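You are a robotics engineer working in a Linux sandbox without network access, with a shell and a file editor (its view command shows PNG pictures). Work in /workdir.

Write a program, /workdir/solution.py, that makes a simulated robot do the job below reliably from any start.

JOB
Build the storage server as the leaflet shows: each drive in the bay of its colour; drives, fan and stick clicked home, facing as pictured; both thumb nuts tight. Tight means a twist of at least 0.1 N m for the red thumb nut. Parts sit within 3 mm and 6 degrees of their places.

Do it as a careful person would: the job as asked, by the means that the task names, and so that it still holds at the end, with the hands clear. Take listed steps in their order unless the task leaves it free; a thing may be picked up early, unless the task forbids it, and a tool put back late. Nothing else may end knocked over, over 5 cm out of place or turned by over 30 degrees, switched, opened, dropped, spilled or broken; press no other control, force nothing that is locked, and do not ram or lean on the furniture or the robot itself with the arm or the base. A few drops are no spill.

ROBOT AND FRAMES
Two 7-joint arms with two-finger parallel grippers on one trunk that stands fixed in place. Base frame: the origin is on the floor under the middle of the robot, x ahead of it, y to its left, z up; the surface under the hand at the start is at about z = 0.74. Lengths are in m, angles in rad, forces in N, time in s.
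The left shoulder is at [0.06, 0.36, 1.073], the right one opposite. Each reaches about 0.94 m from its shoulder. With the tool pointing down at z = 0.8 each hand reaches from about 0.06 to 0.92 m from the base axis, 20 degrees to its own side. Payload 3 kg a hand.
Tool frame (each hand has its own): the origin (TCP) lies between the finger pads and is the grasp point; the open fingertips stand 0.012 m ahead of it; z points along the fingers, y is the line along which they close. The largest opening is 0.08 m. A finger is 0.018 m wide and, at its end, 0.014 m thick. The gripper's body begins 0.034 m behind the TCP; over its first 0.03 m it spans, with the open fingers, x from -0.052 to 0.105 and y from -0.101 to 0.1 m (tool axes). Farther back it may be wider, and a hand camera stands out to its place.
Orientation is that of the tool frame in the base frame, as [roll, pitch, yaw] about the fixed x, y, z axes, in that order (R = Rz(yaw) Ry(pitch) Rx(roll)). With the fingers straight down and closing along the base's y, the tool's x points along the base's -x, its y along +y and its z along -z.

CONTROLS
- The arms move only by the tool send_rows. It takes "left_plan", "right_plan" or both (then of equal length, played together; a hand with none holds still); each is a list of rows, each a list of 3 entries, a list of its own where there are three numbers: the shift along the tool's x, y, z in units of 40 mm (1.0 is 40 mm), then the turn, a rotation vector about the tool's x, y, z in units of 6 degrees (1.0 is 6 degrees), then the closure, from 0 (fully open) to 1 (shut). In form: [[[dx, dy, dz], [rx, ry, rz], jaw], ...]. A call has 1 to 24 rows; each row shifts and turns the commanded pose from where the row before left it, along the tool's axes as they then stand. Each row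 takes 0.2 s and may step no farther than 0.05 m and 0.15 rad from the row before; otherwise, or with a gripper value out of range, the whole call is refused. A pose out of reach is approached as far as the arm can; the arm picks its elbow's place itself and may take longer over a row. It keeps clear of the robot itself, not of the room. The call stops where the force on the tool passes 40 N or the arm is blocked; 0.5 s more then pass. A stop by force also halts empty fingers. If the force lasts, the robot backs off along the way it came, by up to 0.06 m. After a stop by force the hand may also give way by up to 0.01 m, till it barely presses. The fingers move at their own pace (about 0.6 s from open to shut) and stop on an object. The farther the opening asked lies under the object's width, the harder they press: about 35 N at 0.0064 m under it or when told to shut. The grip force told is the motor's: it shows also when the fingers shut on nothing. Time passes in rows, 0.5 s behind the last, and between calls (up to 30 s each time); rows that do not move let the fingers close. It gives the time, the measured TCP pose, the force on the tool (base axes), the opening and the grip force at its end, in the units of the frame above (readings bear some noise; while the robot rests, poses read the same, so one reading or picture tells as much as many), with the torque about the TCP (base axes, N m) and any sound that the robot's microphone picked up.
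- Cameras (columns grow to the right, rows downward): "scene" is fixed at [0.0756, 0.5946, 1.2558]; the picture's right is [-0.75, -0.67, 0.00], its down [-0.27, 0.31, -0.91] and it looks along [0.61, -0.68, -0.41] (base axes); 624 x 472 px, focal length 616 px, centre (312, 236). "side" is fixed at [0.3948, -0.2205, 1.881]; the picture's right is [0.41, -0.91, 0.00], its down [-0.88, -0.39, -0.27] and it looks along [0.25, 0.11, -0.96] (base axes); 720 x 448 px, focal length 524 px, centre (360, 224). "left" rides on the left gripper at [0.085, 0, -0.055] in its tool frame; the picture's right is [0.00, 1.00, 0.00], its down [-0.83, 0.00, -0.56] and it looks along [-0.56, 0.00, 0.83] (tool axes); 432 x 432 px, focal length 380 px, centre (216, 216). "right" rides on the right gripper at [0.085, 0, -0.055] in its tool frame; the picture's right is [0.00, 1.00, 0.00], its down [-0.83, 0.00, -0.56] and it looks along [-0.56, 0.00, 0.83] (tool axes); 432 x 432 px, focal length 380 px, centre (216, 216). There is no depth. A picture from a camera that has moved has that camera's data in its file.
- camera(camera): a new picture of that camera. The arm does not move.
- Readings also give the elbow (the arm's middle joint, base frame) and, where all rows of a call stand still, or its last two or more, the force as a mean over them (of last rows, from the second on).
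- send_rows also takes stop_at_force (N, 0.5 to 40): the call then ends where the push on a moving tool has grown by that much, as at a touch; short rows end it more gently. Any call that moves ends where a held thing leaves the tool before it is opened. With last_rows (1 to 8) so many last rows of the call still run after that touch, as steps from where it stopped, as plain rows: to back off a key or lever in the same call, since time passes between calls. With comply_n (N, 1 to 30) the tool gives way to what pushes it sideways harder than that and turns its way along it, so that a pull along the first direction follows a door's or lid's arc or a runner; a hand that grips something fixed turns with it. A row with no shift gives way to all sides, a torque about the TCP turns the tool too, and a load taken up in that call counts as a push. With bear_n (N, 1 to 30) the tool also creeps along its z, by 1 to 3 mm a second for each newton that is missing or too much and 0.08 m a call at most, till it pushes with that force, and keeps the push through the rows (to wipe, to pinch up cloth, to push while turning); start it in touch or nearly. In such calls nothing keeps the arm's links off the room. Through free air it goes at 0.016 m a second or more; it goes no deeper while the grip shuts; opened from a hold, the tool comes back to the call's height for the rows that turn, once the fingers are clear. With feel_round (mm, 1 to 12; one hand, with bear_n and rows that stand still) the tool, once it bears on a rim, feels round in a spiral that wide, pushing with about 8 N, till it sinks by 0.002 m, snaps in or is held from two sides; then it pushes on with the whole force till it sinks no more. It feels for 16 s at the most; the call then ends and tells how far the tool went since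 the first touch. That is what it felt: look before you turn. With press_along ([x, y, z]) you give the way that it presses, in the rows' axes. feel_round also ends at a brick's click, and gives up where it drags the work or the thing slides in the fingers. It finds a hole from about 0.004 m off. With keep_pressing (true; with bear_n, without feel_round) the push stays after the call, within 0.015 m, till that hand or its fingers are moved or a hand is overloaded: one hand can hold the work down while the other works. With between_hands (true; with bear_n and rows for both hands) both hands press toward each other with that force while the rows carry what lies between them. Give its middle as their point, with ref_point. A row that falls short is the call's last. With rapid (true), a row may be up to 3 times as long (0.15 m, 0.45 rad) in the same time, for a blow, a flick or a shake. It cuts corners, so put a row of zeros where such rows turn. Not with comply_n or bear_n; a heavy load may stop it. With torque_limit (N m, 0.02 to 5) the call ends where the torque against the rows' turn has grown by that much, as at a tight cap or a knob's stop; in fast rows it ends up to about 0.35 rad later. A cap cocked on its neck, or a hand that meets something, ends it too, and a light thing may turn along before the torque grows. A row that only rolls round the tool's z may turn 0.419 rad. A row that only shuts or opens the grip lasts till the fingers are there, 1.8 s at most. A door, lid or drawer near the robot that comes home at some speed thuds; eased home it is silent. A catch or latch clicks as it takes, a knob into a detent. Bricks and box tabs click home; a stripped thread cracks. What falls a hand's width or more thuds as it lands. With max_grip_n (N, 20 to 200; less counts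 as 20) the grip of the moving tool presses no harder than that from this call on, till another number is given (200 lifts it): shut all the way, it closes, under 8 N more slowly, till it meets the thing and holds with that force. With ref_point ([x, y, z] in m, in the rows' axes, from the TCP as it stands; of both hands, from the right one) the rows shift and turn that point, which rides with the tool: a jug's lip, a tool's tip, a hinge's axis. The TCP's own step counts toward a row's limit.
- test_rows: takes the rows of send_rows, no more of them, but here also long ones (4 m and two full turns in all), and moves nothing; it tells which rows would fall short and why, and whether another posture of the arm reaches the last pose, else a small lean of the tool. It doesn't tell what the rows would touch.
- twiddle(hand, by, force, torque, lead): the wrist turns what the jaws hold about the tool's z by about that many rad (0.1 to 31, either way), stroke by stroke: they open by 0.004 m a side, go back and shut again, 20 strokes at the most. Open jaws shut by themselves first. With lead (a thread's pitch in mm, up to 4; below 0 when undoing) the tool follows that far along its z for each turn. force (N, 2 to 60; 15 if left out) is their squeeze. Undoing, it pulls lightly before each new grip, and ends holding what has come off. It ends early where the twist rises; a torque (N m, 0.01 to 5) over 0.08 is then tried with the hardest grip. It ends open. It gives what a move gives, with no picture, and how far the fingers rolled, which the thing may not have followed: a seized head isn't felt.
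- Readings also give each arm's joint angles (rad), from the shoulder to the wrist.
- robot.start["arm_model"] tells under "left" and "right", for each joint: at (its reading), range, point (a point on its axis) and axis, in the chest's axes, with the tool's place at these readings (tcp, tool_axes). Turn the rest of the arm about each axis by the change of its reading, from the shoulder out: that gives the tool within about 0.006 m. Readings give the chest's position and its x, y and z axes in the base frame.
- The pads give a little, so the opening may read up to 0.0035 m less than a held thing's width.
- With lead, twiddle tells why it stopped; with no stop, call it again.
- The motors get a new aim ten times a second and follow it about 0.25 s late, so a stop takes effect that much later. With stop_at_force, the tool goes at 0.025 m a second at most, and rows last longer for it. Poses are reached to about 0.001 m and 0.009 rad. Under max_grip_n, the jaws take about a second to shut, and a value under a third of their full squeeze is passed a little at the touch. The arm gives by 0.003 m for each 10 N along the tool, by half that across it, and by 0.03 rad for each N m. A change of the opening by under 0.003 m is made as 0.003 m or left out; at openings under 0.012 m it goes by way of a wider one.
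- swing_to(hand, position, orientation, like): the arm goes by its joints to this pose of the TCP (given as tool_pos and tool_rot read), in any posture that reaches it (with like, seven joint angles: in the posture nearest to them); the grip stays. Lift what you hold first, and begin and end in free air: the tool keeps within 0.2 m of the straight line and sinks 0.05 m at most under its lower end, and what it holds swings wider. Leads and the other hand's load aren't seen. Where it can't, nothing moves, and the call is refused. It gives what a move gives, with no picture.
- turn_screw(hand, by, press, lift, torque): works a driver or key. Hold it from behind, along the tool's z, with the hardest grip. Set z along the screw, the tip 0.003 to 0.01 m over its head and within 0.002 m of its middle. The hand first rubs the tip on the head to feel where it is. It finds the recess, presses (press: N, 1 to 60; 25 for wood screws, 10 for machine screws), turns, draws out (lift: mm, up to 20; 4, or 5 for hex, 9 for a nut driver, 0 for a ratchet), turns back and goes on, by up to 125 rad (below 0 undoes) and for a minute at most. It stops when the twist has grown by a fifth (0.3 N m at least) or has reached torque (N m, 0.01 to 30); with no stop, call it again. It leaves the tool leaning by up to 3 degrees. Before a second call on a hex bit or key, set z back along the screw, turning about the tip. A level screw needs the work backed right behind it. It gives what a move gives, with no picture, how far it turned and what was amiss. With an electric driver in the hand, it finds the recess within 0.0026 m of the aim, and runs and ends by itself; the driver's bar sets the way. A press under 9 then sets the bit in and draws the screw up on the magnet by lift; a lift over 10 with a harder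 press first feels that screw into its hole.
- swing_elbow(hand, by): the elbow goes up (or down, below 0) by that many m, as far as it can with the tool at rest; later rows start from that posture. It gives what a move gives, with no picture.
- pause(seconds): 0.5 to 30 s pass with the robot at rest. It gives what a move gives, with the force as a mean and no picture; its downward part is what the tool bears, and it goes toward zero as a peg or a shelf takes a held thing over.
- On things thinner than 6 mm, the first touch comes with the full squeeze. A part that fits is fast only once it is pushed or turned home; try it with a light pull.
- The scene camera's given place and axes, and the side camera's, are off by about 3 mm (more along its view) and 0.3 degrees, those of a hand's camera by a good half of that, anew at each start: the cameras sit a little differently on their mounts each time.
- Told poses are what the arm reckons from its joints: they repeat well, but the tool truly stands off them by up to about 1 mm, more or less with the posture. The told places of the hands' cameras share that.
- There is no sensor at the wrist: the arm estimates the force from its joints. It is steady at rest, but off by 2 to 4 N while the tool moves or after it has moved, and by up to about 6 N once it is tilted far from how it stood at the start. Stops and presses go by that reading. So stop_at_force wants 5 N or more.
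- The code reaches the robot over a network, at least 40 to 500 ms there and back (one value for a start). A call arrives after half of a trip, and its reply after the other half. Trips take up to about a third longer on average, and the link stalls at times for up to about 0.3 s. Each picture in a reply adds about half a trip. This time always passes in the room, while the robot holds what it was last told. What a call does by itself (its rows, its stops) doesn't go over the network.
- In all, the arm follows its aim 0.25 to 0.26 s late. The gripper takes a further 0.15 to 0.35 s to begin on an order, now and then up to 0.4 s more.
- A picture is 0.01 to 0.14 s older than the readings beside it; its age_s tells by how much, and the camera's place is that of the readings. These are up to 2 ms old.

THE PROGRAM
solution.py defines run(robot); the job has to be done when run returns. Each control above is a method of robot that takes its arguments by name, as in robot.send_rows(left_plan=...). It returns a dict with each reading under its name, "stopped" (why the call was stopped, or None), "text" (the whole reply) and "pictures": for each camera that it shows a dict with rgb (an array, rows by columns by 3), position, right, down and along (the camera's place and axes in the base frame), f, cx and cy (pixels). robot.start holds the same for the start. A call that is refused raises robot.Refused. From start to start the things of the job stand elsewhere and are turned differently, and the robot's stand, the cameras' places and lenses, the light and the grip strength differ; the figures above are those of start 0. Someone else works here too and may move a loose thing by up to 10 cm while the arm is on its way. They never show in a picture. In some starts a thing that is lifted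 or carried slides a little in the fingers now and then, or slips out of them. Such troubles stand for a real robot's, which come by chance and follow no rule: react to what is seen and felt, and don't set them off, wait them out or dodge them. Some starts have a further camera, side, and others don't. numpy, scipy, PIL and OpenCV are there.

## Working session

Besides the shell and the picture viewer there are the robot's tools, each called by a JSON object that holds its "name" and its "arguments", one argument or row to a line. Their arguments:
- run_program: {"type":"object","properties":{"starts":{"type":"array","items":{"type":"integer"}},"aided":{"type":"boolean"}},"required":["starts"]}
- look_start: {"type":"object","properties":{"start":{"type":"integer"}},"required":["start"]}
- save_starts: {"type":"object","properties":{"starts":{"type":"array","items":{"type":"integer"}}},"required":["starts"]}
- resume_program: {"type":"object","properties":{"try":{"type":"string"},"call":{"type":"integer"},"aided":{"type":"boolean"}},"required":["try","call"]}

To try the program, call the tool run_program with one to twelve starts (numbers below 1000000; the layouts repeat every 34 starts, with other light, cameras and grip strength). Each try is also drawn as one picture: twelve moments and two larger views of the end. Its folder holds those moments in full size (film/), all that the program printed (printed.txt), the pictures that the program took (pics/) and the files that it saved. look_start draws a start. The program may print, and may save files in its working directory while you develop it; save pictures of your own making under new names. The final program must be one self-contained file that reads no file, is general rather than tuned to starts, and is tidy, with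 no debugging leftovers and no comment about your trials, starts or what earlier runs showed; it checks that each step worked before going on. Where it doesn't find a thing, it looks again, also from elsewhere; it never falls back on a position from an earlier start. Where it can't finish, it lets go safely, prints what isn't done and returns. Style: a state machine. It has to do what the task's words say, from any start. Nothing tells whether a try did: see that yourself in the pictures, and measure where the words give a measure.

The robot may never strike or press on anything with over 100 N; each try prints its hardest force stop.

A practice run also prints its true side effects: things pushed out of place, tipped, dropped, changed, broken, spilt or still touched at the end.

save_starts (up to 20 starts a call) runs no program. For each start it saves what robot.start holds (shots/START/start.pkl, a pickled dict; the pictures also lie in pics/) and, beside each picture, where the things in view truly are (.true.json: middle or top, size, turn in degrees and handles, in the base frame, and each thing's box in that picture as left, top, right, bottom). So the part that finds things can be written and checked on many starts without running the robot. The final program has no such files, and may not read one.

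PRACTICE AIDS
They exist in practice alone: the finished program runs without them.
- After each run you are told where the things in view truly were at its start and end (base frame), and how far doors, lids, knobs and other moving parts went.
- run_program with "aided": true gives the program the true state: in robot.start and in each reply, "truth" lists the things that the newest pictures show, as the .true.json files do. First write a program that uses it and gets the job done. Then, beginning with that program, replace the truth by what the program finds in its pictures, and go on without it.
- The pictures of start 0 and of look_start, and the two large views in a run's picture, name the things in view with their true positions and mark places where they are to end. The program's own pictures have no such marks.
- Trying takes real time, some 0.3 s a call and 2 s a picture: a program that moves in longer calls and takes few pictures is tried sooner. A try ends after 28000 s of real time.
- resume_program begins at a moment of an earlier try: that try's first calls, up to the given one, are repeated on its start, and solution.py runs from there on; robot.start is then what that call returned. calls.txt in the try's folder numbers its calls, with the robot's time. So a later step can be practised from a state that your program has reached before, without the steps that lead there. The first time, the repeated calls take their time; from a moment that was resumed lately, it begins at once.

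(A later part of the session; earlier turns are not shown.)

```bash
cd /workdir && cat src/a_geom.py src/b_arm.py
```

```text
import enum
import itertools
from collections import namedtuple

import cv2
import numpy as np
from scipy.spatial.transform import Rotation

MM = 0.001
DEG = np.pi / 180
UP = np.array([0.0, 0.0, 1.0])
BENCH_Z = 0.74
SIDES = ("left", "right")


# ---------------------------------------------------------------- geometry

def frame(position=(0, 0, 0), rotation=None):
    pose = np.eye(4)
    pose[:3, 3] = position
    if rotation is not None:
        pose[:3, :3] = rotation
    return pose


def shift(x=0.0, y=0.0, z=0.0):
    return frame((x, y, z))


def turn(x=0.0, y=0.0, z=0.0):
    """The pose turned by this rotation vector."""
    return frame(rotation=cv2.Rodrigues(np.array([x, y, z], float))[0])


def inverse(pose):
    return frame(-pose[:3, :3].T @ pose[:3, 3], pose[:3, :3].T)


def place(pose, points):
    return np.asarray(points) @ pose[:3, :3].T + pose[:3, 3]


def unit(vectors):
    return vectors / (np.linalg.norm(vectors, axis=-1, keepdims=True) + 1e-12)


def rotation_vector(pose):
    return Rotation.from_matrix(pose[:3, :3]).as_rotvec()


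def twist(step):
    return shift(*step[:3]) @ turn(*step[3:])


def untwist(pose):
    return np.r_[pose[:3, 3], rotation_vector(pose)]


def apart(a, b):
    """Distance and angle between two poses."""
    step = untwist(inverse(a) @ b)
    return np.linalg.norm(step[:3]), np.linalg.norm(step[3:])


def heading(pose):
    return np.arctan2(pose[1, 0], pose[0, 0])


def wrapped(angle):
    return (angle + np.pi) % (2 * np.pi) - np.pi


class Boxes:
    """Oriented boxes: centres, axes (as columns) and half sizes."""

    def __init__(self, centre=(), axes=(), half=()):
        self.centre = np.reshape(centre, (-1, 3))
        self.axes = np.reshape(axes, (-1, 3, 3))
        self.half = np.reshape(half, (-1, 3))

    @classmethod
    def spanning(cls, spans):
        """Boxes from their x, y and z spans in mm."""
        spans = np.reshape(spans, (-1, 3, 2)) * MM
        return cls(spans.mean(2), [np.eye(3)] * len(spans), np.ptp(spans, axis=2) / 2)

    @classmethod
    def joined(cls, groups):
        groups = [cls(), *groups]
        return cls(*(np.concatenate([getattr(g, key) for g in groups]) for key in ("centre", "axes", "half")))

    def at(self, pose):
        return Boxes(place(pose, self.centre), pose[:3, :3] @ self.axes, self.half)

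    def grown(self, by):
        return Boxes(self.centre, self.axes, np.maximum(self.half + by, 0.1 * MM))

    def corners(self):
        signs = np.array(list(itertools.product((-1, 1), repeat=3)))
        return self.centre[:, None] + np.einsum("bij,bkj->bki", self.axes, signs * self.half[:, None])

    def distance(self, points):
        """Distance from each point to the nearest box."""
        local = np.einsum("bji,pbj->pbi", self.axes, np.asarray(points)[:, None] - self.centre)
        return np.linalg.norm(np.maximum(np.abs(local) - self.half, 0), axis=2).min(1, initial=1.0)

    def hit(self, eye, rays):
        """After how many of its own lengths each ray from the eye meets a box."""
        start = np.float32(np.einsum("bji,bj->ib", self.axes, eye - self.centre))[..., None]
        slope = 1 / (np.float32(self.axes.transpose(2, 0, 1)) @ np.float32(rays.T) + 1e-12)
        middle, half = -start * slope, np.float32(self.half.T)[..., None] * np.abs(slope)
        enter, leave = (middle - half).max(0), (middle + half).min(0)
        return np.where((enter < leave) & (leave > 0), enter, np.inf).min(0, initial=np.inf)

    def gap(self, other):
        """A lower bound of the distance to other boxes, by separating axes; below 0 they overlap."""
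        offset = other.centre[None] - self.centre[:, None]
        radii = np.linalg.norm(self.half, axis=1)[:, None] + np.linalg.norm(other.half, axis=1)
        i, j = np.nonzero(np.linalg.norm(offset, axis=2) - radii < 0.05)
        if not len(i):
            return 0.05
        a, b = self.axes[i].transpose(0, 2, 1), other.axes[j].transpose(0, 2, 1)
        crossed = np.cross(a[:, :, None], b[:, None]).reshape(-1, 9, 3)
        ways = unit(np.concatenate([a, b, crossed, offset[i, j, None]], axis=1))
        reach = (np.abs(ways @ self.axes[i]) @ self.half[i, :, None]
                 + np.abs(ways @ other.axes[j]) @ other.half[j, :, None])
        gaps = (np.abs(ways @ offset[i, j, :, None]) - reach)[..., 0]
        gaps[np.linalg.norm(ways, axis=2) < 0.5] = -1
        return min(0.05, gaps.max(1).min())


# ---------------------------------------------------------------- the arms

class Trouble(Exception):
    """A step did not work out."""


DOWN = turn(y=np.pi)
CAMERA = shift(0.085, 0, -0.055) @ frame(rotation=np.transpose([[0, 1, 0], [-0.8267, 0, -0.5627], [-0.5627, 0, 0.8267]]))
FULL_OPENING = 0.08
FINGERTIP = 0.012


def finger_boxes(opening):
    inner = opening / 2 / MM
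    steps = ((9.3, 14.5, -6, 12), (9.5, 17.3, -9, -6), (10, 19.7, -13, -9), (10, 22.6, -18, -13), (10.5, 26.5, -34, -18))
    return Boxes.spanning([[(-half, half), (sign * inner, sign * (inner + thick)), (back, front)]
                           for sign in (-1, 1) for half, thick, back, front in steps])


PALM = Boxes.spanning([[(-22, 22), (-103, 103), (-50, -34)], [(-31, 31), (-103, 103), (-110, -50)],
                       [(-52, -30), (-16, 16), (-83, -45)], [(78, 108), (-16, 16), (-85, -48)],
                       [(30, 90), (-16, 16), (-100, -68)], [(-44, 44), (-44, 44), (-290, -110)]])


def rod(start, end, radius):
    along = unit(end - start)
    across = unit(np.cross(along, UP + 1e-3))
    axes = np.transpose([along, across, np.cross(along, across)])
    return Boxes((start + end) / 2, axes, [np.linalg.norm(end - start) / 2 + radius, radius, radius])


class Chain:
    """Kinematics of one arm, for many poses at once."""

    def __init__(self, model, chest, side):
        self.rest = np.array(model["at"])
        self.low, self.high = np.transpose(model["range"]) + [[0.08], [-0.08]]
        self.low[3] = 0.75
        self.points = place(chest, model["point"])
        self.axes = unit(np.array(model["axis"])) @ chest[:3, :3].T
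        self.tool = chest @ frame(model["tcp"], Rotation.from_matrix(np.transpose(model["tool_axes"])).as_matrix())
        self.sign = 1 if side == "right" else -1

    def forward(self, joints):
        """Tool poses, joint points and joint axes."""
        moved = np.tile(np.eye(4), (len(joints), 1, 1))
        points, axes = [], []
        for point, axis, angle in zip(self.points, self.axes, (joints - self.rest).T):
            points.append(moved[:, :3, :3] @ point + moved[:, :3, 3])
            axes.append(moved[:, :3, :3] @ axis)
            step = np.tile(np.eye(4), (len(joints), 1, 1))
            step[:, :3, :3] = Rotation.from_rotvec(angle[:, None] * axis).as_matrix()
            step[:, :3, 3] = point - step[:, :3, :3] @ point
            moved = moved @ step
        return moved @ self.tool, np.stack(points, 1), np.stack(axes, 1)

    def bearing(self, pose):
        wrist = place(pose, [0, 0, -0.207]) - self.points[0]
        return np.arctan2(wrist[1], wrist[0])

    def split(self, pose):
        """Position, lean from straight down, and spin counted within the last joint's range."""
        axis = np.cross(-UP, pose[:3, 2])
        lean = unit(axis) * np.arctan2(np.linalg.norm(axis), -pose[2, 2])
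        middle = self.bearing(pose) + self.sign * np.pi / 4
        spin = middle + wrapped(heading(turn(*-lean) @ pose @ DOWN) - middle)
        return np.r_[pose[:3, 3], lean[:2], spin]

    def between(self, start, goal, step):
        """Poses from start to goal, turning the way round that the wrist can."""
        a, b = self.split(start), self.split(goal)
        angle = np.linalg.norm(b[3:5] - a[3:5]) + abs(b[5] - a[5])
        count = int(max(np.linalg.norm(b[:3] - a[:3]) / step, angle / min(3.5 * step, 0.14))) + 1
        return [shift(*c[:3]) @ turn(*c[3:5]) @ turn(z=c[5]) @ DOWN for c in np.linspace(a, b, count + 1)[1:]]

    def solve(self, poses):
        """Joint angles with the elbow up, and a strain that is infinite for poses out of reach."""
        goals = np.array(poses)
        bearing = np.array([self.bearing(pose) for pose in poses])
        spin = np.array([self.split(pose)[5] for pose in poses])
        joints = np.tile([0, 0.4, 0, 1.6, 0, 1.0, 0], (len(goals), 1))
        joints[:, 0], joints[:, 6] = self.sign * bearing, self.sign * (bearing - spin)
        for gain in [0.3] * 14 + [0.0] * 6:
            joints = np.clip(joints, self.low, self.high)
            tools, points, axes = self.forward(joints)
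            error = np.c_[goals[:, :3, 3] - tools[:, :3, 3],
                          0.2 * Rotation.from_matrix(goals[:, :3, :3] @ tools[:, :3, :3].transpose(0, 2, 1)).as_rotvec()]
            slope = np.concatenate([np.cross(axes, tools[:, None, :3, 3] - points), 0.2 * axes], axis=2)
            pull = -gain * joints * [0, 0, 1, 0, 0.3, 0, 0]
            rest = error - np.einsum("njk,nj->nk", slope, pull)
            solved = np.linalg.solve(slope.transpose(0, 2, 1) @ slope + 2e-4 * np.eye(6), rest[..., None])
            joints = joints + np.clip(pull + (slope @ solved)[..., 0], -0.4, 0.4)
        room = np.minimum(joints - self.low, self.high - joints)
        strain = np.exp(-np.maximum(room, 0) / 0.25).sum(1)
        return joints, np.where(np.linalg.norm(error, axis=1) < 1.5 * MM, strain, np.inf)

    def links(self, joints):
        """Boxes round the upper arm, forearm and wrist, for each set of joint angles."""
        tools, points, _ = self.forward(joints)
        return [Boxes.joined([rod(p[1], p[3], 0.065), rod(p[3], p[4], 0.055), rod(p[4], place(tool, [0, 0, -0.207]), 0.045)])
                for tool, p in zip(tools, points)]


class Link:
    """The robot and its newest readings."""

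    def __init__(self, robot):
        self.robot = robot
        self.readings = dict(robot.start)
        self.sounds = ""

    def call(self, control, **arguments):
        try:
            reply = getattr(self.robot, control)(**arguments)
        except self.robot.Refused as refusal:
            raise Trouble(f"{control} was refused: {refusal}") from refusal
        self.readings.update(reply)
        self.sounds += reply["text"]
        return reply


class Arm:
    """One arm: its readings, its room in space and its plain moves."""

    def __init__(self, link, side):
        self.link, self.side = link, side
        start = link.readings
        chest = frame(start["chest position"], np.transpose(start["chest axes"]))
        self.chain = Chain(start["arm_model"][side], chest, side)
        self.opening = min(self.gap, FULL_OPENING)
        self.camera_offset = None
        self.exact = None
        self.width = 0.0

    def reading(self, name):
        return np.array(self.link.readings[f"{self.side}_{name}"], float)

    @property
    def pose(self):
        """The tool's pose: as the newest picture tells it, which is the finer measure, until the arm moves."""
        if self.exact is not None:
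            return self.exact
        return frame(self.reading("tool_pos"), Rotation.from_euler("xyz", self.reading("tool_rot")).as_matrix())

    @property
    def gap(self):
        return float(self.reading("finger_gap"))

    @property
    def force(self):
        return self.reading("force")

    def hand(self, opening=None):
        """Boxes round the hand, in the tool frame."""
        return Boxes.joined([PALM, finger_boxes(self.gap if opening is None else opening)])

    def body(self):
        return Boxes.joined([self.hand().at(self.pose), *self.chain.links(self.reading("joint angles")[None])])

    def send(self, steps, **options):
        """Sends steps given in the tool frame, and returns the reply."""
        closure = float(np.clip(1 - self.opening / FULL_OPENING, 0, 1))
        rows = [[(step[:3] / 0.04).tolist(), (step[3:] / (6 * DEG)).tolist(), closure] for step in map(untwist, steps)]
        self.exact = None
        return self.link.call("send_rows", **{f"{self.side}_plan": rows}, **options)

    def follow(self, poses, **options):
        """Runs through the poses, and returns why it was stopped, if it was."""
        steps = [inverse(a) @ b for a, b in zip([self.pose, *poses], poses)]
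        for first in range(0, len(steps), 24):
            stopped = self.send(steps[first:first + 24], **options)["stopped"]
            if stopped:
                return stopped
            if apart(self.pose, poses[:first + 24][-1])[0] > 0.02:
                return "out of reach"
        return None

    def glide(self, goal, step=0.02, **options):
        return self.follow(self.chain.between(self.pose, goal, step), **options)

    def settle(self, goal, within=0.4 * MM):
        """Takes out what is left of the way to the goal."""
        for _ in range(3):
            distance, angle = apart(self.pose, goal)
            if distance + 0.1 * angle < within or self.glide(goal, 0.005):
                return

    def set_opening(self, opening, **options):
        self.opening = opening
        return self.send([np.eye(4)] * 2, **options)
```

```bash
cd /workdir && cat src/c_see.py
```

```text
# ---------------------------------------------------------------- seeing

HUES = {"red": (0, 11), "orange": (24, 11), "yellow": (48, 13), "green": (138, 35), "blue": (214, 22), "purple": (264, 22)}
COLOURS = (*HUES, "dark", "grey", "light", "beige", "any")
RANDOM = np.random.default_rng(0)


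def soft(value):
    return 0.5 + 0.5 * np.tanh(value)


def sample(image, pixels):
    """The image's values at these pixel places, of any leading shape."""
    flat = np.float32(pixels).reshape(-1, 2)
    grid = np.resize(flat, (len(flat) // 1024 + 1, 1024, 2))
    values = cv2.remap(image, grid, None, cv2.INTER_LINEAR, borderMode=cv2.BORDER_REPLICATE)
    return values.reshape(-1, *image.shape[2:])[:len(flat)].reshape(*pixels.shape[:-1], *image.shape[2:])


def camera_pose(picture):
    axes = np.transpose([picture["right"], picture["down"], picture["along"]])
    return frame(picture["position"], Rotation.from_matrix(axes).as_matrix())


class View:
    """A picture with its camera, its colour maps, its gradients and what blocks its sight."""

    def __init__(self, picture, camera, blockers):
        self.camera, self.focal = camera, picture["f"]
        self.centre = np.array([picture["cx"], picture["cy"]]) - 0.5
        self.blockers = blockers
        rgb = cv2.GaussianBlur(np.float32(picture["rgb"]), (0, 0), 0.7) + 4
        self.size = np.array(rgb.shape[1::-1])
        plain = rgb[(np.ptp(rgb, axis=2) < 0.3 * rgb.max(2)) & (rgb.max(2) >= np.percentile(rgb.max(2), 35))]
        if len(plain):
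            rgb /= np.median(plain / plain.mean(1, keepdims=True), axis=0) * np.median(plain)
        self.colours = self.colour_maps(rgb)
        self.root = np.sqrt(rgb)
        self.slopes = [cv2.Scharr(self.root, -1, *order, scale=1 / 32) for order in ((1, 0), (0, 1))]

    @property
    def eye(self):
        return self.camera[:3, 3]

    @staticmethod
    def colour_maps(rgb):
        hue, saturation, value = cv2.split(cv2.cvtColor(rgb, cv2.COLOR_RGB2HSV))
        vivid = soft((saturation - 0.33) / 0.07) * soft((value - 0.22) / 0.06)
        maps = [vivid * soft((width - np.abs((hue - middle + 180) % 360 - 180)) / 4) for middle, width in HUES.values()]
        dark, grey = soft((0.6 - value) / 0.12), soft((0.76 - value) / 0.06)
        red, green, blue = cv2.split(cv2.GaussianBlur(rgb, (0, 0), 1.0))
        warm, light = soft(((red + green) / (2 * blue) - 1.045) / 0.035), (1 - vivid) * (1 - dark)
        return np.dstack([*maps, (1 - vivid) * dark, (1 - vivid) * grey, light, light * warm, np.ones_like(dark)])

    def project(self, points):
        local = (points - self.eye) @ self.camera[:3, :3]
        depth = np.maximum(local[..., 2], 1e-3)
        return self.centre + self.focal * local[..., :2] / depth[..., None], depth

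    def rays(self, pixels):
        return np.c_[(pixels - self.centre) / self.focal, np.ones(len(pixels))] @ self.camera[:3, :3].T

    def frames(self, pixels, margin=3):
        return ((pixels > margin) & (pixels < self.size - 1 - margin)).all(-1)

    def colour_at(self, pixels, colours):
        column, row = np.moveaxis(np.clip(np.rint(pixels), 0, self.size - 1).astype(int), -1, 0)
        return self.colours[row, column, colours]

    def open_depth(self, others):
        """How far the sight is free, for every fourth pixel."""
        columns, rows = np.meshgrid(*(np.arange(0, size + 4, 4) for size in self.size))
        rays = self.rays(np.c_[columns.ravel(), rows.ravel()])
        return Boxes.joined([self.blockers, others.grown(3 * MM)]).hit(self.eye, rays).reshape(rows.shape)

    def reaches(self, pixels, depth, free):
        """Which places lie in the picture, within its free depth."""
        column, row = np.moveaxis(np.rint(np.clip(pixels, 0, self.size) / 4).astype(int), -1, 0)
        return self.frames(pixels) & (free[row, column] > depth - 2 * MM)

    def shows(self, points, normals, blockers):
        """Which surface points lie in the picture, face the camera and are not hidden."""
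        shown = self.frames(self.project(points)[0]) & ((unit(self.eye - points) * normals).sum(1) > 0.06)
        shown[shown] = Boxes.joined([self.blockers, blockers]).hit(self.eye, points[shown] - self.eye) > 1
        return shown


class Shape:
    """A thing's model in its own frame, built from parts given in mm."""

    def __init__(self, colour="any", lean=0.15 * DEG):
        self.colour, self.lean = colour, lean
        self.solid, self.opaque = Boxes(), Boxes()
        self.edges, self.spots = np.zeros((0, 11)), np.zeros((0, 7))

    def middle(self, pose):
        """A level frame in the middle of the thing."""
        corners = self.solid.corners().reshape(-1, 3)
        return frame(place(pose, (corners.min(0) + corners.max(0)) / 2))

    def doubt(self, distance):
        """The spread for a thing at rest whose place is known to about this distance."""
        size = np.linalg.norm(self.solid.corners()[..., :2], axis=2).max()
        return [distance, distance, min(0.02 * size, 1.2 * MM) + self.lean * size, self.lean, self.lean, min(distance / size, 0.2)]

    def upper_spots(self, pose):
        """A choice of the coloured spots that do not face down in this pose, in the base frame."""
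        spots = np.c_[place(pose, self.spots[:, :3]), self.spots[:, 3:6] @ pose[:3, :3].T, self.spots[:, 6]]
        spots = spots[(spots[:, 5] > -0.1) & (self.opaque.distance(self.spots[:, :3]) > 0)]
        kinds = [spots[spots[:, 6] == kind] for kind in np.unique(spots[:, 6])]
        return np.concatenate([kind[np.argsort(np.arange(len(kind)) * 0.618 % 1 - 0.6 * kind[:, 5])[:30]]
                               for kind in kinds if len(kinds) == 1 or COLOURS[int(kind[0, 6])] != "any"])

    def add_edges(self, points, tangents, normal, colour, girth=0.0):
        """Edge points whose colour lies to the left of the tangent, seen from outside."""
        ways = [np.broadcast_to(way, points.shape) for way in (tangents, normal)]
        rest = np.tile([COLOURS.index(colour), girth * MM], (len(points), 1))
        self.edges = np.r_[self.edges, np.hstack([points * MM, *ways, rest])]

    def add_spots(self, points, normal, colour):
        self.spots = np.r_[self.spots, np.c_[points * MM, np.tile([*normal, COLOURS.index(colour)], (len(points), 1))]]

    def line(self, start, end, normal, colour, girth=0.0, trim=0.5):
        way = np.subtract(end, start, dtype=float)
        length = np.linalg.norm(way)
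        if length > 2 * trim + 2:
            count = int(1.3 * np.sqrt(length)) + 1
            along = trim + (np.arange(count) + 0.5) / count * (length - 2 * trim)
            self.add_edges(start + along[:, None] * way / length, way / length, normal, colour, girth)

    def quad(self, corners, normal, colour, trim=0.5):
        corners = np.array(corners, float)
        if np.cross(corners[1] - corners[0], corners[3] - corners[0]) @ normal < 0:
            corners = corners[::-1]
        for start, end in zip(corners, np.roll(corners, -1, 0)):
            self.line(start, end, normal, colour, trim=trim)
        a, b = corners[1] - corners[0], corners[3] - corners[0]
        counts = [int(np.sqrt(np.linalg.norm(side)) / 1.8) + 1 for side in (a, b)]
        self.add_spots(np.array([corners[0] + (i + 0.5) / counts[0] * a + (j + 0.5) / counts[1] * b
                                 for i, j in np.ndindex(*counts)]), normal, colour)

    def face(self, spans, axis, sign, colour, trim=0.5):
        """The face of the box with these spans that looks along an axis."""
        u, v = (axis + 1) % 3, (axis + 2) % 3
        corners = np.full((4, 3), float(spans[axis][int(sign > 0)]))
        corners[:, u], corners[:, v] = np.take(spans[u], [0, 1, 1, 0]), np.take(spans[v], [0, 0, 1, 1])
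        self.quad(corners, sign * np.eye(3)[axis], colour, trim)

    def block(self, spans, inset=0.0):
        """Room that the thing takes; less the inset, it also hides what lies behind."""
        self.solid = Boxes.joined([self.solid, Boxes.spanning(spans)])
        if inset is not None:
            self.opaque = Boxes.joined([self.opaque, Boxes.spanning(spans).grown(-(0.1 + np.array(inset)) * MM)])

    def box(self, x, y, z, colour, trim=0.5, bevel=0.0, clear=False):
        self.block((x, y, z), None if clear else bevel * 0.7)
        outer = np.array([x, y, z], float)
        inner = outer + [bevel, -bevel]
        for axis, sign in itertools.product(range(3), (-1, 1)):
            self.face(np.where(np.arange(3)[:, None] == axis, outer, inner), axis, sign, colour, trim)
        for axis, signs in itertools.product(range(3) if bevel else (), itertools.product((-1, 1), repeat=2)):
            a, b = (sign * np.eye(3)[(axis + k) % 3] for k, sign in zip((1, 2), signs))
            middle, half = inner.mean(1), np.ptp(inner, axis=1) / 2
            ends = [middle + (a + b + sign * np.eye(3)[axis]) * half for sign in (-1, 1)]
            self.quad([ends[0] + bevel * a, ends[1] + bevel * a, ends[1] + bevel * b, ends[0] + bevel * b], unit(a + b), colour)

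    def pocket(self, x, y, half, z, wall, colour, mouth):
        """A walled slot round the place x, y."""
        self.box((x - half[0], x + half[0]), (y - half[1], y + half[1]), z, colour)
        self.face([(x - half[0] + wall, x + half[0] - wall), (y - half[1] + wall, y + half[1] - wall), z], 2, 1, mouth)

    def disc(self, centre, radius, colour, axis=2, sign=1, rim=False):
        normal, u = sign * np.eye(3)[axis], np.eye(3)[(axis + 1) % 3]
        angles = np.linspace(0, 2 * np.pi, 4 * int(1.6 * np.sqrt(radius)) + 4, endpoint=False)[:, None]
        outward = np.cos(angles) * u + np.sin(angles) * np.cross(normal, u)
        self.add_edges(centre + radius * outward, np.cross(normal, outward), normal, colour)
        self.add_spots(centre + 0.55 * radius * outward[::2], normal, colour)
        if rim:
            self.add_edges(centre + radius * outward, np.cross(outward, normal), outward, colour)

    def cylinder(self, x, y, z, radius, colour):
        self.block(((x - radius, x + radius), (y - radius, y + radius), z), (0.32 * radius, 0.32 * radius, 0))
        for sign in (-1, 1):
            self.disc((x, y, z[sign > 0]), radius, colour, sign=sign, rim=sign < 0)
            self.line((x, y, z[sign > 0]), (x, y, z[sign < 0]), (0, 0, 0), colour, girth=radius)


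def edge_evidence(shape, pose, view, others, about, spread):
    """For each edge point in sight: how it moves across itself with the pose, and the picture's edges near it."""
    edges = shape.edges
    points, tangents, normals = place(pose, edges[:, :3]), edges[:, 3:6] @ pose[:3, :3].T, edges[:, 6:9] @ pose[:3, :3].T
    to_eye = unit(view.eye - points)
    normals = np.where(edges[:, 10:] > 0, to_eye, normals)
    points = points + edges[:, 10:] * unit(np.cross(tangents, to_eye))
    shown = view.shows(points, normals, Boxes.joined([others, shape.opaque.at(pose)]))
    shown &= np.linalg.norm(np.cross(tangents, to_eye), axis=1) > 0.15
    points, tangents, colours = points[shown], tangents[shown], edges[shown, 9].astype(int)
    pixels, depth = view.project(points)
    along = unit(view.project(points + MM * tangents)[0] - pixels)
    outward = np.c_[-along[:, 1], along[:, 0]]
    gradient = np.c_[view.focal * outward, -(outward * (pixels - view.centre)).sum(1)] / depth[:, None]
    gradient = gradient @ view.camera[:3, :3].T @ about[:3, :3]
    moves = np.c_[gradient, np.cross(place(inverse(about), points), gradient)] * spread
    reach = int(np.clip(2.5 * np.linalg.norm(moves, axis=1).max(initial=0), 5, 60))
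    offsets = np.arange(-reach, reach + 0.1, 0.5)
    line = pixels[:, None] + offsets[:, None] * outward[:, None]
    du, dv = (sum(sample(slope, line + side * along[:, None]) for side in (-1.5, 0, 1.5)) / 3 for slope in view.slopes)
    across = np.linalg.norm(du * outward[:, None, :1] + dv * outward[:, None, 1:], axis=2)
    aslant = np.linalg.norm(du * along[:, None, :1] + dv * along[:, None, 1:], axis=2)
    before, here, after = across[:, :-2], across[:, 1:-1], across[:, 2:]
    clear = np.maximum(here - 1.5 * aslant[:, 1:-1], 0) ** 2
    inside = view.colour_at(line[:, 1:-1] - 1.8 * outward[:, None], colours[:, None])
    weights = clear / (clear + 0.02 ** 2) * (0.2 + 0.8 * inside) * (here > before) * (here >= after) * view.frames(line[:, 1:-1], 1)
    places = offsets[1:-1] + 0.25 * np.clip((after - before) / (2 * here - before - after + 1e-9), -1, 1)
    best = np.argsort(-weights * np.exp(-(offsets[1:-1] / reach) ** 2), axis=1)[:, :6]
    return moves, np.take_along_axis(places, best, 1), np.take_along_axis(weights, best, 1)


def anneal(score, width, rounds, count):
    """The best of ever narrower random trials of six unit-spread numbers."""
    elite = np.zeros((1, 6))
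    for _ in range(rounds):
        trials = np.r_[elite, elite[RANDOM.integers(len(elite), size=count)] + width * RANDOM.normal(size=(count, 6))]
        elite = trials[np.argsort(-score(trials, width))[:count // 16]]
        width *= 0.62
    return elite[0]


def fit(shape, pose, views, others, about, spread):
    """Lays the model's edges on those in the pictures. The pose may err by spread in the frame about.

    Returns the pose and the share of the edges that were found."""
    spread, total = np.array(spread), np.zeros(6)
    result, share = pose, 0.0
    for width, rounds in ((1.0, 7), (0.25, 4), (0.05, 0)):
        evidence = [edge_evidence(shape, result, view, others, about, spread) for view in views]
        moves, places, weights = (np.float32(np.concatenate(part)) for part in zip(*evidence))
        if len(moves) < 8:
            return pose, 0.0
        lever = np.linalg.norm(moves, axis=1)
        firmness = 0.004 * len(moves)

        def score(trials, width):
            misses = (np.float32(trials) @ moves.T)[:, None] - places.T
            blur = np.maximum(0.4 * width * lever, 0.9)
            return (weights.T / (1 + (misses / blur) ** 2)).max(1).sum(1) - firmness * ((total + trials) ** 2).sum(1)

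        step = anneal(score, width, rounds, 400)
        for _ in range(8):
            misses = places - (moves @ step)[:, None]
            pull = weights * np.exp(-misses ** 2 / 1.6)
            pull *= pull / (pull.sum(1, keepdims=True) + 1e-9)
            step += np.linalg.solve((moves.T * pull.sum(1)) @ moves + firmness * np.eye(6),
                                    moves.T @ (pull * misses).sum(1) - firmness * (total + step))
        share = float((weights * np.exp(-misses ** 2 / 3)).max(1).mean())
        total += step
        result = about @ twist(total * spread) @ inverse(about) @ pose
    return result, share


def colour_match(spots, turns, places, views, depths):
    """How well the pictures bear out a thing's colours, for many poses given by their turns and places."""
    points = spots[:, :3] @ turns.transpose(0, 2, 1) + places[:, None]
    normals = spots[:, 3:6] @ turns.transpose(0, 2, 1)
    colours = spots[:, 6].astype(int)
    agree, seen = np.zeros((2, *points.shape[:2]))
    for view, free in zip(views, depths):
        pixels, depth = view.project(points)
        weight = np.clip(3 * (unit(view.eye - points) * normals).sum(2), 0, 1) * view.reaches(pixels, depth, free)
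        agree += weight * view.colour_at(pixels, colours)
        seen += weight
    kinds = colours[:, None] == np.unique(colours)
    in_sight = np.minimum(seen, 1) @ kinds / kinds.sum(0)
    return np.exp(np.log(0.05 + (agree @ kinds) / (seen @ kinds + 1e-6) * in_sight / (in_sight + 0.15)).mean(1))


def colour_guesses(shape, rest, views, others, depths):
    """Poses, lying in the way rest, that put the thing's colours where the pictures show them."""
    spots = shape.upper_spots(rest)
    colour = COLOURS.index(shape.colour)
    anchors = spots[spots[:, 6] == colour]
    anchors = anchors[anchors[:, 5] >= anchors[:, 5].max() - 0.5]

    def match(trials):
        turns = Rotation.from_rotvec(trials[:, 2:] * UP).as_matrix()
        taken = others.distance(np.c_[trials[:, :2], np.full(len(trials), BENCH_Z + 2 * MM)]) == 0
        return colour_match(spots, turns, np.c_[trials[:, :2], np.zeros(len(trials))], views, depths) * (1 - 0.2 * taken)

    seeds = [np.array([[0.7, 0, 0]])]
    for view, free in zip(views, depths):
        pixels = np.argwhere(view.colours[..., colour] > 0.7)[:, ::-1]
        if len(pixels):
            pixels = pixels[RANDOM.integers(len(pixels), size=4000)]
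            rays, anchor = view.rays(pixels), anchors[RANDOM.integers(len(anchors), size=len(pixels))]
            depth = (anchor[:, 2] - view.eye[2]) / rays[:, 2]
            yaw = RANDOM.uniform(-np.pi, np.pi, len(pixels))
            offset = (anchor[:, 0] + 1j * anchor[:, 1]) * np.exp(1j * yaw)
            trials = np.c_[view.eye[:2] + depth[:, None] * rays[:, :2] - np.c_[offset.real, offset.imag], yaw]
            seeds.append(trials[(depth > 0) & view.reaches(pixels, depth, free)][:1200])
    seeds = np.concatenate(seeds)
    seeds = seeds[np.argsort(-match(seeds))]
    size = np.linalg.norm(spots[:, :2], axis=1).max()
    scale = np.array([0.12 * size + 2 * MM] * 2 + [0.5])
    guesses = []
    while len(seeds) and len(guesses) < 4:
        seed = seeds[0]
        best = seed + scale * anneal(lambda trials, _: match(seed + scale * trials[:, :3]), 1.0, 7, 200)[:3]
        guesses.append(shift(*best[:2]) @ turn(z=best[2]) @ rest)
        seeds = seeds[np.linalg.norm(seeds[:, :2] - seed[:2], axis=1) > 0.6 * size + 5 * MM]
    return guesses


def outline_guesses(shape, yaws, views, depths):
    """Poses that put the thing's lowest edges on straight lines of the bench top as seen from above."""
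    cell = 2.5 * MM
    grid = np.stack(np.meshgrid(np.arange(0.35, 1.2, cell), np.arange(-0.85, 0.7, cell), [BENCH_Z + 2 * MM], indexing="ij"), -1)[:, :, 0]
    lines, seen = 0j, 1e-3
    for view, free in zip(views, depths):
        pixels, depth = view.project(grid)
        above = sample(view.root, pixels)
        slope = cv2.Scharr(above, -1, 0, 1, scale=1 / 32) + 1j * cv2.Scharr(above, -1, 1, 0, scale=1 / 32)
        shown = view.reaches(pixels, depth, free)
        lines, seen = lines + shown * (slope ** 2).sum(2) / ((np.abs(slope) ** 2).sum(2) + 0.01 ** 2), seen + shown
    lines = lines / seen
    edges = shape.edges[(np.abs(shape.edges[:, 2]) < 5 * MM) & (np.abs(shape.edges[:, 5]) < 0.1)]
    points, tangents = edges[:, 0] + 1j * edges[:, 1], edges[:, 3] + 1j * edges[:, 4]
    reach = int(np.abs(points).max() / cell) + 1
    scores = []
    for yaw in yaws:
        cells = np.rint(points * np.exp(1j * yaw) / cell) + reach * (1 + 1j)
        pattern = np.zeros((2 * reach + 1,) * 2, complex)
        np.add.at(pattern, (cells.real.astype(int), cells.imag.astype(int)), -(tangents * np.exp(1j * yaw)) ** 2)
        scores.append(sum(cv2.filter2D(np.float32(part(lines)), -1, np.float32(part(pattern)), borderType=cv2.BORDER_CONSTANT)
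                          for part in (np.real, np.imag)))
    best, which = np.max(scores, 0), np.argmax(scores, 0)
    peaks = np.argwhere(best == cv2.dilate(best, np.ones((15, 15))))
    peaks = sorted(map(tuple, peaks), key=lambda peak: -best[peak])[:5]
    return [shift(*grid[peak][:2], BENCH_Z) @ turn(z=yaws[which[peak]]) for peak in peaks]


def likeness(shape, pose, views, depths):
    return colour_match(shape.upper_spots(pose), np.eye(3)[None], np.zeros((1, 3)), views, depths)[0]


def best_fit(shape, guesses, views, others, depths):
    """Fits the likeliest guesses. Returns the best pose and its mark from 0 to 1."""
    ranked = sorted(((likeness(shape, pose, views, depths), pose) for pose in guesses), key=lambda guess: -guess[0])
    results = [(None, 0.0)]
    for value, pose in ranked[:5]:
        if value > 0.8 * ranked[0][0]:
            pose, share = fit(shape, pose, views, others, shape.middle(pose), shape.doubt(5 * MM))
            results.append((pose, float(np.sqrt(likeness(shape, pose, views, depths) * share))))
    return max(results, key=lambda result: result[1])
```

```bash
cd /workdir && cat src/d_shapes.py src/e_world.py
```

```text
# ---------------------------------------------------------------- the things

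def finger_shape(opening):
    """The edges of both fingers that the hand's own camera sees."""
    lines = [((9, 1.5, 9.2), (9, 14, 9.2)), ((9, 9.3, -6.1), (9, 9.3, 9.2)), ((9, 14.35, -6.1), (9, 14.35, 9.2)),
             ((9, 0, -6.1), (9, 9, -6.1)), ((9, 8.2, -6.1), (-8.4, 8.2, -6.1)), ((-8.4, 0, -6.1), (-8.4, 8, -6.1)),
             ((9, -0.1, -6.1), (9, -0.1, 0.5)), ((9, -0.1, -6.1), (2.5, -0.1, -6.1)),
             ((-8.4, -0.1, -6.1), (-2.5, -0.1, -6.1)), ((9, 16.2, -7), (10, 22.6, -18))]
    shape = Shape()
    for ends, sign in itertools.product(lines, (-1, 1)):
        shape.line(*(np.add(ends, [0, opening / 2 / MM, 0]) * [1, sign, 1]), (0.7, 0, -0.7), "any")
    return shape


DECK = 28
BAYS = {"blue": 48, "green": 16, "yellow": -16, "red": -48}
GROOVE_Y, FAN_X, FILTER_X, POST_X, PORT = 53, 87, -85, 117, (85, -79)
POST_TOP, STUD_TOP, LID_THICKNESS = 132.5, 144, 3
CHASSIS_BASE = Boxes.spanning([(-129, 129), (-93, 65), (0, DECK)])


def chassis_shape():
    shape = Shape("green")
    shape.box((-130, 130), (-94.2, 65.9), (0, DECK), "light", trim=9)
    for colour, x in BAYS.items():
        shape.pocket(x, 0, (11.1, 38.6), (DECK, 62), 3.3, colour, colour)
    for sign in (-1, 1):
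        shape.pocket(0, sign * GROOVE_Y, (103.4, 4.8), (DECK, 44), 2.2, "dark", "dark")
        shape.cylinder(sign * POST_X, 0, (DECK, POST_TOP), 5.4, "light")
        shape.cylinder(sign * POST_X, 0, (POST_TOP, STUD_TOP), 2.4, "light")
    shape.pocket(FAN_X, 0, (15.9, 43.5), (DECK, 44), 3, "dark", "any")
    shape.pocket(FILTER_X, 0, (6.3, 43.5), (DECK, 46), 2.6, "dark", "dark")
    shape.pocket(*PORT, (9.4, 5.65), (DECK, 37), 3.1, "any", "any")
    return shape


def drive_shape(colour):
    shape = Shape(colour, 0.7 * DEG)
    shape.box((-7.5, 7.5), (-35, 35), (0, 100), "light")
    shape.box((-7.7, 7.7), (-35.2, -5.3), (86, 100.2), colour)
    return shape


def fan_shape():
    shape = Shape("dark", 3 * DEG)
    shape.box((-12.5, 12.5), (-40, 40), (0, 80), "dark")
    shape.spots = shape.spots[shape.spots[:, 3] < 0.5]
    shape.add_spots(np.array([(12.5, y * a, 40 + z * b) for y, z in ((38, 29), (29, 38), (31, 31))
                              for a, b in itertools.product((-1, 1), repeat=2)]), (1, 0, 0), "dark")
    shape.disc((12.8, 0, 40), 13.9, "light", axis=0)
    shape.disc((-12.8, 0, 40), 13.9, "dark", axis=0, sign=-1)
    for x, y, z in itertools.product((-1, 1), repeat=3):
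        shape.disc((12.8 * x, 35.6 * y, 40 + 35.6 * z), 3, "any", axis=0, sign=x)
    return shape


def blade_match(pose, views, others):
    """How well the fan's seven blades stand as they should in this pose. They alone tell which edge is its top."""
    radius, angle = (grid.ravel() for grid in np.meshgrid(np.arange(18, 36) * MM, np.arange(84) * 2 * np.pi / 84))
    points = place(pose, np.c_[np.full(len(angle), 6 * MM), radius * np.cos(angle), 0.04 + radius * np.sin(angle)])
    facing = [view for view in views if unit(view.eye - points[0]) @ pose[:3, 0] > 0.7 and view.shows(points[::5], pose[:3, 0], others).all()]
    return sum(np.mean(np.log(sample(view.root, view.project(points)[0]).mean(1)) * np.cos(7 * angle + 140 * DEG)) for view in facing)


def filter_shape():
    shape = Shape("orange", 1 * DEG)
    shape.box((-3, 3), (-40, 40), (0, 96), "orange")
    shape.spots = shape.spots[np.abs(shape.spots[:, 3]) < 0.5]
    for sign in (-1, 1):
        shape.face([(-3, 3), (-33.7, 33.7), (7, 79)], 0, sign, "dark")
        shape.add_spots(np.array([(3 * sign, y, 88) for y in (-30, -10, 10, 30)]), (sign, 0, 0), "orange")
    return shape


def panel_shape():
    shape = Shape(lean=1.2 * DEG)
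    shape.box((-100, 100), (-1.5, 1.5), (0, 102), "any", clear=True)
    return shape


def lid_shape():
    shape = Shape("grey")
    shape.box((-129, 129), (-58, 58), (0, LID_THICKNESS), "grey")
    shape.box((-45, 45), (-8, 8), (16, 28), "light", bevel=1.7)
    for sign in (-1, 1):
        shape.box(sorted((33 * sign, 45 * sign)), (-8, 8), (LID_THICKNESS, 16), "light")
        shape.disc((POST_X * sign, 0, LID_THICKNESS), 2.8, "any")
        for y in (24, 32, 40, 48):
            shape.face([(-80, 80), (sign * y - 1.5, sign * y + 1.5), (0, LID_THICKNESS + 0.1)], 2, 1, "any")
    return shape


def nut_shape():
    shape = Shape("red")
    shape.cylinder(0, 0, (0, 13.5), 8.75, "red")
    shape.disc((0, 0, 15.3), 7.3, "red")
    return shape


def stick_shape():
    shape = Shape("purple", 1.5 * DEG)
    shape.box((-9, 9), (-4.5, 4.5), (12, 42), "purple", bevel=1.7)
    shape.box((-6, 6), (-2.25, 2.25), (0, 12), "any")
    return shape


RACK_FAN_SLOT = (54.5, 115)
PANEL_SLOTS = (-24, 24)


def rack_shape():
    shape = Shape()
    shape.box((-100, 95), (-50, 171), (0, 4), "light")
    for x in (-70.5, -23.5, 23.5, 70.5):
        shape.pocket(x, 0, (11.1, 38.6), (4, 24), 2.8, "any", "any")
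    shape.pocket(-10.5, 115, (6.5, 43.5), (4, 22), 2.8, "any", "any")
    shape.pocket(*RACK_FAN_SLOT, (15.9, 43.5), (4, 16), 2.8, "any", "any")
    shape.pocket(-70.5, 100, (9.4, 5.65), (4, 12), 2.8, "any", "any")
    return shape


def panel_rack_shape():
    shape = Shape()
    shape.box((-119, 119), (-49, 49), (0, 4), "light")
    for y in PANEL_SLOTS:
        shape.pocket(0, y, (103.5, 4.8), (4, 20), 2.8, "any", "any")
    return shape


def leaflet_shape():
    """The leaning face, with its bottom edge along x, and the room behind it."""
    shape = Shape()
    depth, height = 170, 265
    normal = unit(np.array([0, -height, depth]))
    shape.quad([(-210, 0, 3), (210, 0, 3), (210, depth, height), (-210, depth, height)], normal, "beige")
    shape.add_spots(np.linspace((-200, 8, 17), (200, 8, 17), 20), UP, "beige")
    lean = turn(x=-np.arctan2(depth, height))
    shape.solid = shape.opaque = Boxes.spanning([(-210, 210), (0.5, 120), (-60, np.hypot(depth, height))]).at(lean)
    return shape


BENCH_HALF_WIDTH, BENCH_DEPTH = 520, 600


def bench_shape():
    """The top, with its near edge along x."""
    shape = Shape()
    shape.face([(-BENCH_HALF_WIDTH, BENCH_HALF_WIDTH), (0, BENCH_DEPTH), (0, 0)], 2, 1, "light")
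    shape.edges = shape.edges[shape.edges[:, 1] < 0.4]
    shape.solid = Boxes.spanning([(-BENCH_HALF_WIDTH, BENCH_HALF_WIDTH), (0, BENCH_DEPTH), (-60, 0)])
    return shape


BEYOND_BENCH = Boxes.spanning([[(-1500, 1500), (-900, 3), (-1, 1)], [(BENCH_HALF_WIDTH - 3, 1500), (-900, 900), (-1, 1)],
                               [(-1500, 3 - BENCH_HALF_WIDTH), (-900, 900), (-1, 1)]])


# ---------------------------------------------------------------- how the things lie and are held

class Grip:
    """The tool's pose in a thing's frame, with the width between the jaws."""

    def __init__(self, pose, width, cost=0.0):
        self.pose, self.width, self.cost = pose, width, cost
        self.snug = width > FULL_OPENING - MM
        self.release = min(max(width + 4 * MM, 13 * MM), FULL_OPENING) if width else 0.0


def pinches(points, closing, approach, width, tilts, cost=0.0):
    """Grips at points in mm. They close along one direction and come along another, tilted about the first."""
    grips = []
    for point, tilt, sign in itertools.product(points, tilts, (1, -1)):
        y = sign * np.array(closing, float)
        z = place(turn(*np.multiply(closing, tilt * DEG)), approach)
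        grips.append(Grip(frame(np.multiply(point, MM), np.transpose([np.cross(y, z), y, z])), width * MM, cost + abs(tilt) / 40))
    return grips


def lying(shape, up, height=0.0):
    """The pose at the base's axis in which the thing rests on the bench with this direction of its own upward."""
    side = np.cross(up, UP)
    tipped = turn(*(side * np.pi / 2 if side.any() else [np.pi * (up[2] < 0), 0, 0]))
    corners = shape.solid.at(tipped).corners().reshape(-1, 3)
    middle = (corners.min(0) + corners.max(0)) / 2
    return shift(-middle[0], -middle[1], BENCH_Z + height - corners[:, 2].min()) @ tipped


X, Y = np.eye(3)[:2]
PLATE = 4 * MM
FACING = -90 * DEG
HALF_TURN = [np.eye(4), turn(z=np.pi)]
ANY_TURN = [turn(z=k * 15 * DEG) for k in range(24)]
FAN_TURNS = [shift(z=0.04) @ turn(x=k * np.pi / 2) @ shift(z=-0.04) for k in range(4)]
TILTS = (0, 15, -15, 30, -30, 45, -45)


class Thing:
    """A thing on the bench. Its pose is kept relative to its carrier: a hand, the chassis or nothing."""

    def __init__(self, name, shape, rests=(), yaws=(), alike=(np.eye(4),), grips=(), turns=(np.eye(4),), presses=(), berths=(UP,), sure=0.6):
        self.name, self.shape, self.yaws, self.alike, self.sure = name, shape, yaws, alike, sure
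        self.rests = [lying(shape, *rest) for rest in rests]
        self.berths = [lying(shape, up) for up in berths]
        self.grips = [Grip(spin @ grip.pose, grip.width, grip.cost) for grip in grips if self.takes(grip) for spin in turns]
        self.presses = presses
        self.carrier, self.local, self.gripped, self.lost = None, turn(z=FACING), None, True

    def takes(self, grip):
        """Whether the hand is clear of the thing itself in this grip."""
        solid = self.shape.solid.at(inverse(grip.pose))
        return PALM.gap(solid) > 3 * MM and finger_boxes(grip.width + 4 * MM).gap(solid) > MM

    @property
    def pose(self):
        return self.local if self.carrier is None else self.carrier.pose @ self.local

    @property
    def solid(self):
        return self.shape.solid.at(self.pose)

    def put(self, pose, carrier=None):
        self.carrier, self.lost = carrier, False
        self.local = pose if carrier is None else inverse(carrier.pose) @ pose


def make_fixtures():
    quarters = FACING + np.arange(4) * np.pi / 2
    return [Thing("bench", bench_shape(), yaws=FACING + np.arange(-6, 6.1, 0.5) * DEG),
            Thing("leaflet", leaflet_shape(), yaws=FACING + np.arange(-25, 26) * DEG, sure=0.5),
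            Thing("rack", rack_shape(), yaws=quarters, sure=0.55),
            Thing("panel rack", panel_rack_shape(), yaws=quarters[:2], alike=HALF_TURN)]


def make_chassis():
    return Thing("chassis", chassis_shape(), [(UP,)], grips=[
        grip for x in BAYS.values() for z, tilts in ((58, [0]), (60, TILTS[1:3]), (61, TILTS[3:5]))
        for grip in pinches([(x, 0, z)], Y, -UP, 77.2, tilts, abs(x) / 60)], sure=0.55)


def make_drive(colour):
    return Thing(f"{colour} drive", drive_shape(colour), [(UP, PLATE), (X,), (-X,), (UP,), (Y,), (-Y,)],
                 grips=pinches([(0, 0, 86)], Y, -UP, 70, TILTS),
                 presses=pinches([(0, 0, 112)], Y, -UP, 0, TILTS[:5]))


def make_fan():
    edges = [grip for x, tilts in ((9.5, [0]), (11.5, TILTS[1:3]), (14, TILTS[3:5])) for grip in pinches([(x, 0, 40)], Y, -X, 80, tilts)]
    edges += pinches([(16.5, 0, 58)], Y, -X, 80, [-45])
    faces = [grip for y in (26, -26) for z, tilts in ((84, [0]), (86, TILTS[1:3])) for grip in pinches([(0, y, z)], X, -UP, 25, tilts)]
    return Thing("fan", fan_shape(), [(X,), (UP, PLATE), (UP,), (-X,)], alike=FAN_TURNS, berths=[X], sure=0.65,
                 grips=edges + faces, turns=FAN_TURNS,
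                 presses=pinches([(0, 0, 92)], Y, -UP, 0, [0]) + pinches([(0, 0, 95)], X, -UP, 0, TILTS[1:5]))


def make_filter():
    return Thing("dust filter", filter_shape(), [(UP, PLATE), (X,)], alike=HALF_TURN,
                 grips=pinches([(0, 24, 90), (0, -24, 90)], X, -UP, 6, TILTS))


def make_panel():
    return Thing("side panel", panel_shape(), [(Y,)], alike=HALF_TURN, sure=0.3,
                 grips=pinches([(72, 0, 96), (-72, 0, 96)], Y, -UP, 3, TILTS[:5]))


def make_lid():
    return Thing("lid", lid_shape(), [(UP,)], alike=HALF_TURN, grips=pinches([(0, 0, 22)], Y, -UP, 16, TILTS))


def make_nut():
    grips = [grip for z, tilts in ((13.5, [0]), (15.7, TILTS[1:3]), (16.7, TILTS[3:5])) for grip in pinches([(0, 0, z)], Y, -UP, 17.6, tilts)]
    return Thing("thumb nut", nut_shape(), [(UP,), (X,)], alike=ANY_TURN, grips=grips, turns=ANY_TURN[:12], sure=0.7)


def make_stick():
    return Thing("boot stick", stick_shape(), [(UP, PLATE), (Y,), (X,)], alike=HALF_TURN, sure=0.3,
                 grips=pinches([(0, 0, 35)], X, -UP, 18, (0, 15, -15, 33, -33, 45, -45)),
                 presses=pinches([(0, 1, 57)], X, -UP, 0, [33]) + pinches([(0, -1, 57)], X, -UP, 0, [-33]))


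# ---------------------------------------------------------------- what is known of the bench

class World:
    """Both arms and all things, kept up to date from the hands' cameras."""

    def __init__(self, link):
        self.link = link
        self.arms = [Arm(link, side) for side in SIDES]
        self.bench, self.leaflet, self.rack, self.panel_rack = self.fixtures = make_fixtures()
        self.chassis, self.fan, self.filter, self.lid, self.stick = make_chassis(), make_fan(), make_filter(), make_lid(), make_stick()
        self.drives = [make_drive(colour) for colour in BAYS]
        self.panels, self.nuts = [make_panel(), make_panel()], [make_nut(), make_nut()]
        self.things = [self.bench, self.leaflet, self.chassis, self.lid, self.panel_rack, *self.drives, self.filter, self.stick,
                       self.rack, *self.panels, self.fan, *self.nuts]

    def other(self, arm):
        return self.arms[arm is self.arms[0]]

    def load(self, arm):
        return next((thing for thing in self.things if thing.carrier is arm), None)

    def known(self, without):
        return [thing for thing in self.things if not thing.lost and thing not in without]

    def solids(self, *without):
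        return Boxes.joined(thing.solid for thing in self.known(without))

    def opaques(self, *without):
        beyond = [] if self.bench.lost or self.bench in without else [BEYOND_BENCH.at(self.bench.pose)]
        return Boxes.joined(beyond + [thing.shape.opaque.at(thing.pose) for thing in self.known(without)])

    def picture(self, arm):
        picture = self.link.call("camera", camera=arm.side)["pictures"][arm.side]
        arm.exact = camera_pose(picture) @ inverse(CAMERA)
        if arm.camera_offset is None:
            fingers = View(picture, CAMERA, Boxes())
            found, _ = fit(finger_shape(arm.gap), np.eye(4), [fingers], Boxes(), CAMERA, [1.5 * MM, 1.5 * MM, 3 * MM] + [0.01 * DEG] * 3)
            arm.camera_offset = shift(*-found[:3, 3])
        blockers = Boxes.joined([finger_boxes(arm.gap).grown(MM).at(arm.pose), self.other(arm).body()])
        return View(picture, arm.pose @ arm.camera_offset @ CAMERA, blockers)

    def guesses(self, thing, views, others, depths):
        """Groups of poses at which to look for the thing, the likeliest first."""
        if not thing.lost:
            yield [thing.pose]
        if len(thing.yaws):
            yield outline_guesses(thing.shape, thing.yaws, views, depths)
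        if thing in self.panels and not self.panel_rack.lost:
            yield [self.panel_rack.pose @ shift(0, y * MM, PLATE) for y in PANEL_SLOTS]
        for rest in thing.rests if thing.shape.colour != "any" else ():
            yield colour_guesses(thing.shape, rest, views, others, depths)

    def locate(self, thing, views):
        """Finds the thing in the pictures, where it was or anywhere else. Returns whether it did."""
        others = self.opaques(thing)
        depths = [view.open_depth(others) for view in views]
        taken = Boxes.joined(rival.solid for rival in self.known([thing, *self.fixtures])).grown(4 * MM)
        for guesses in self.guesses(thing, views, others, depths):
            guesses = [pose for pose in guesses if taken.distance([thing.shape.middle(pose)[:3, 3]])[0] > 0]
            pose, mark = best_fit(thing.shape, guesses, views, others, depths)
            if mark > thing.sure:
                likes = sorted((pose @ spin for spin in thing.alike), key=lambda like: apart(like, thing.pose)[1])
                thing.put(max(likes, key=lambda like: blade_match(like, views, others)) if thing is self.fan else likes[0])
                return True
        thing.lost = True
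        return False

    def refine(self, thing, views, distance=1.5 * MM):
        """Corrects a resting thing's pose by a little. Returns the share of its edges that were found."""
        shape = thing.shape
        pose, share = fit(shape, thing.pose, views, self.opaques(thing), shape.middle(thing.pose), shape.doubt(distance))
        thing.put(pose, thing.carrier)
        return share

    def gauge(self, thing, views):
        """Measures how a thing sits in the hand, as it was gripped or slid. Returns the share of its edges that were found."""
        arm, others, gripped = thing.carrier, self.opaques(thing), thing.carrier.pose @ thing.gripped
        firm, slid = (fit(thing.shape, gripped, views, others, arm.pose, [x, 0.3 * MM, z, 0.3 * DEG, swivel, 0.4 * DEG])
                      for x, z, swivel in ((1.2 * MM, 0.4 * MM, 0.4 * DEG + min(thing.shape.lean, DEG)), (6 * MM, 6 * MM, 8 * DEG)))
        pose, share = slid if slid[1] > firm[1] + 0.08 else firm
        thing.put(pose, arm)
        if share > firm[1]:
            thing.gripped = thing.local
        return share
```

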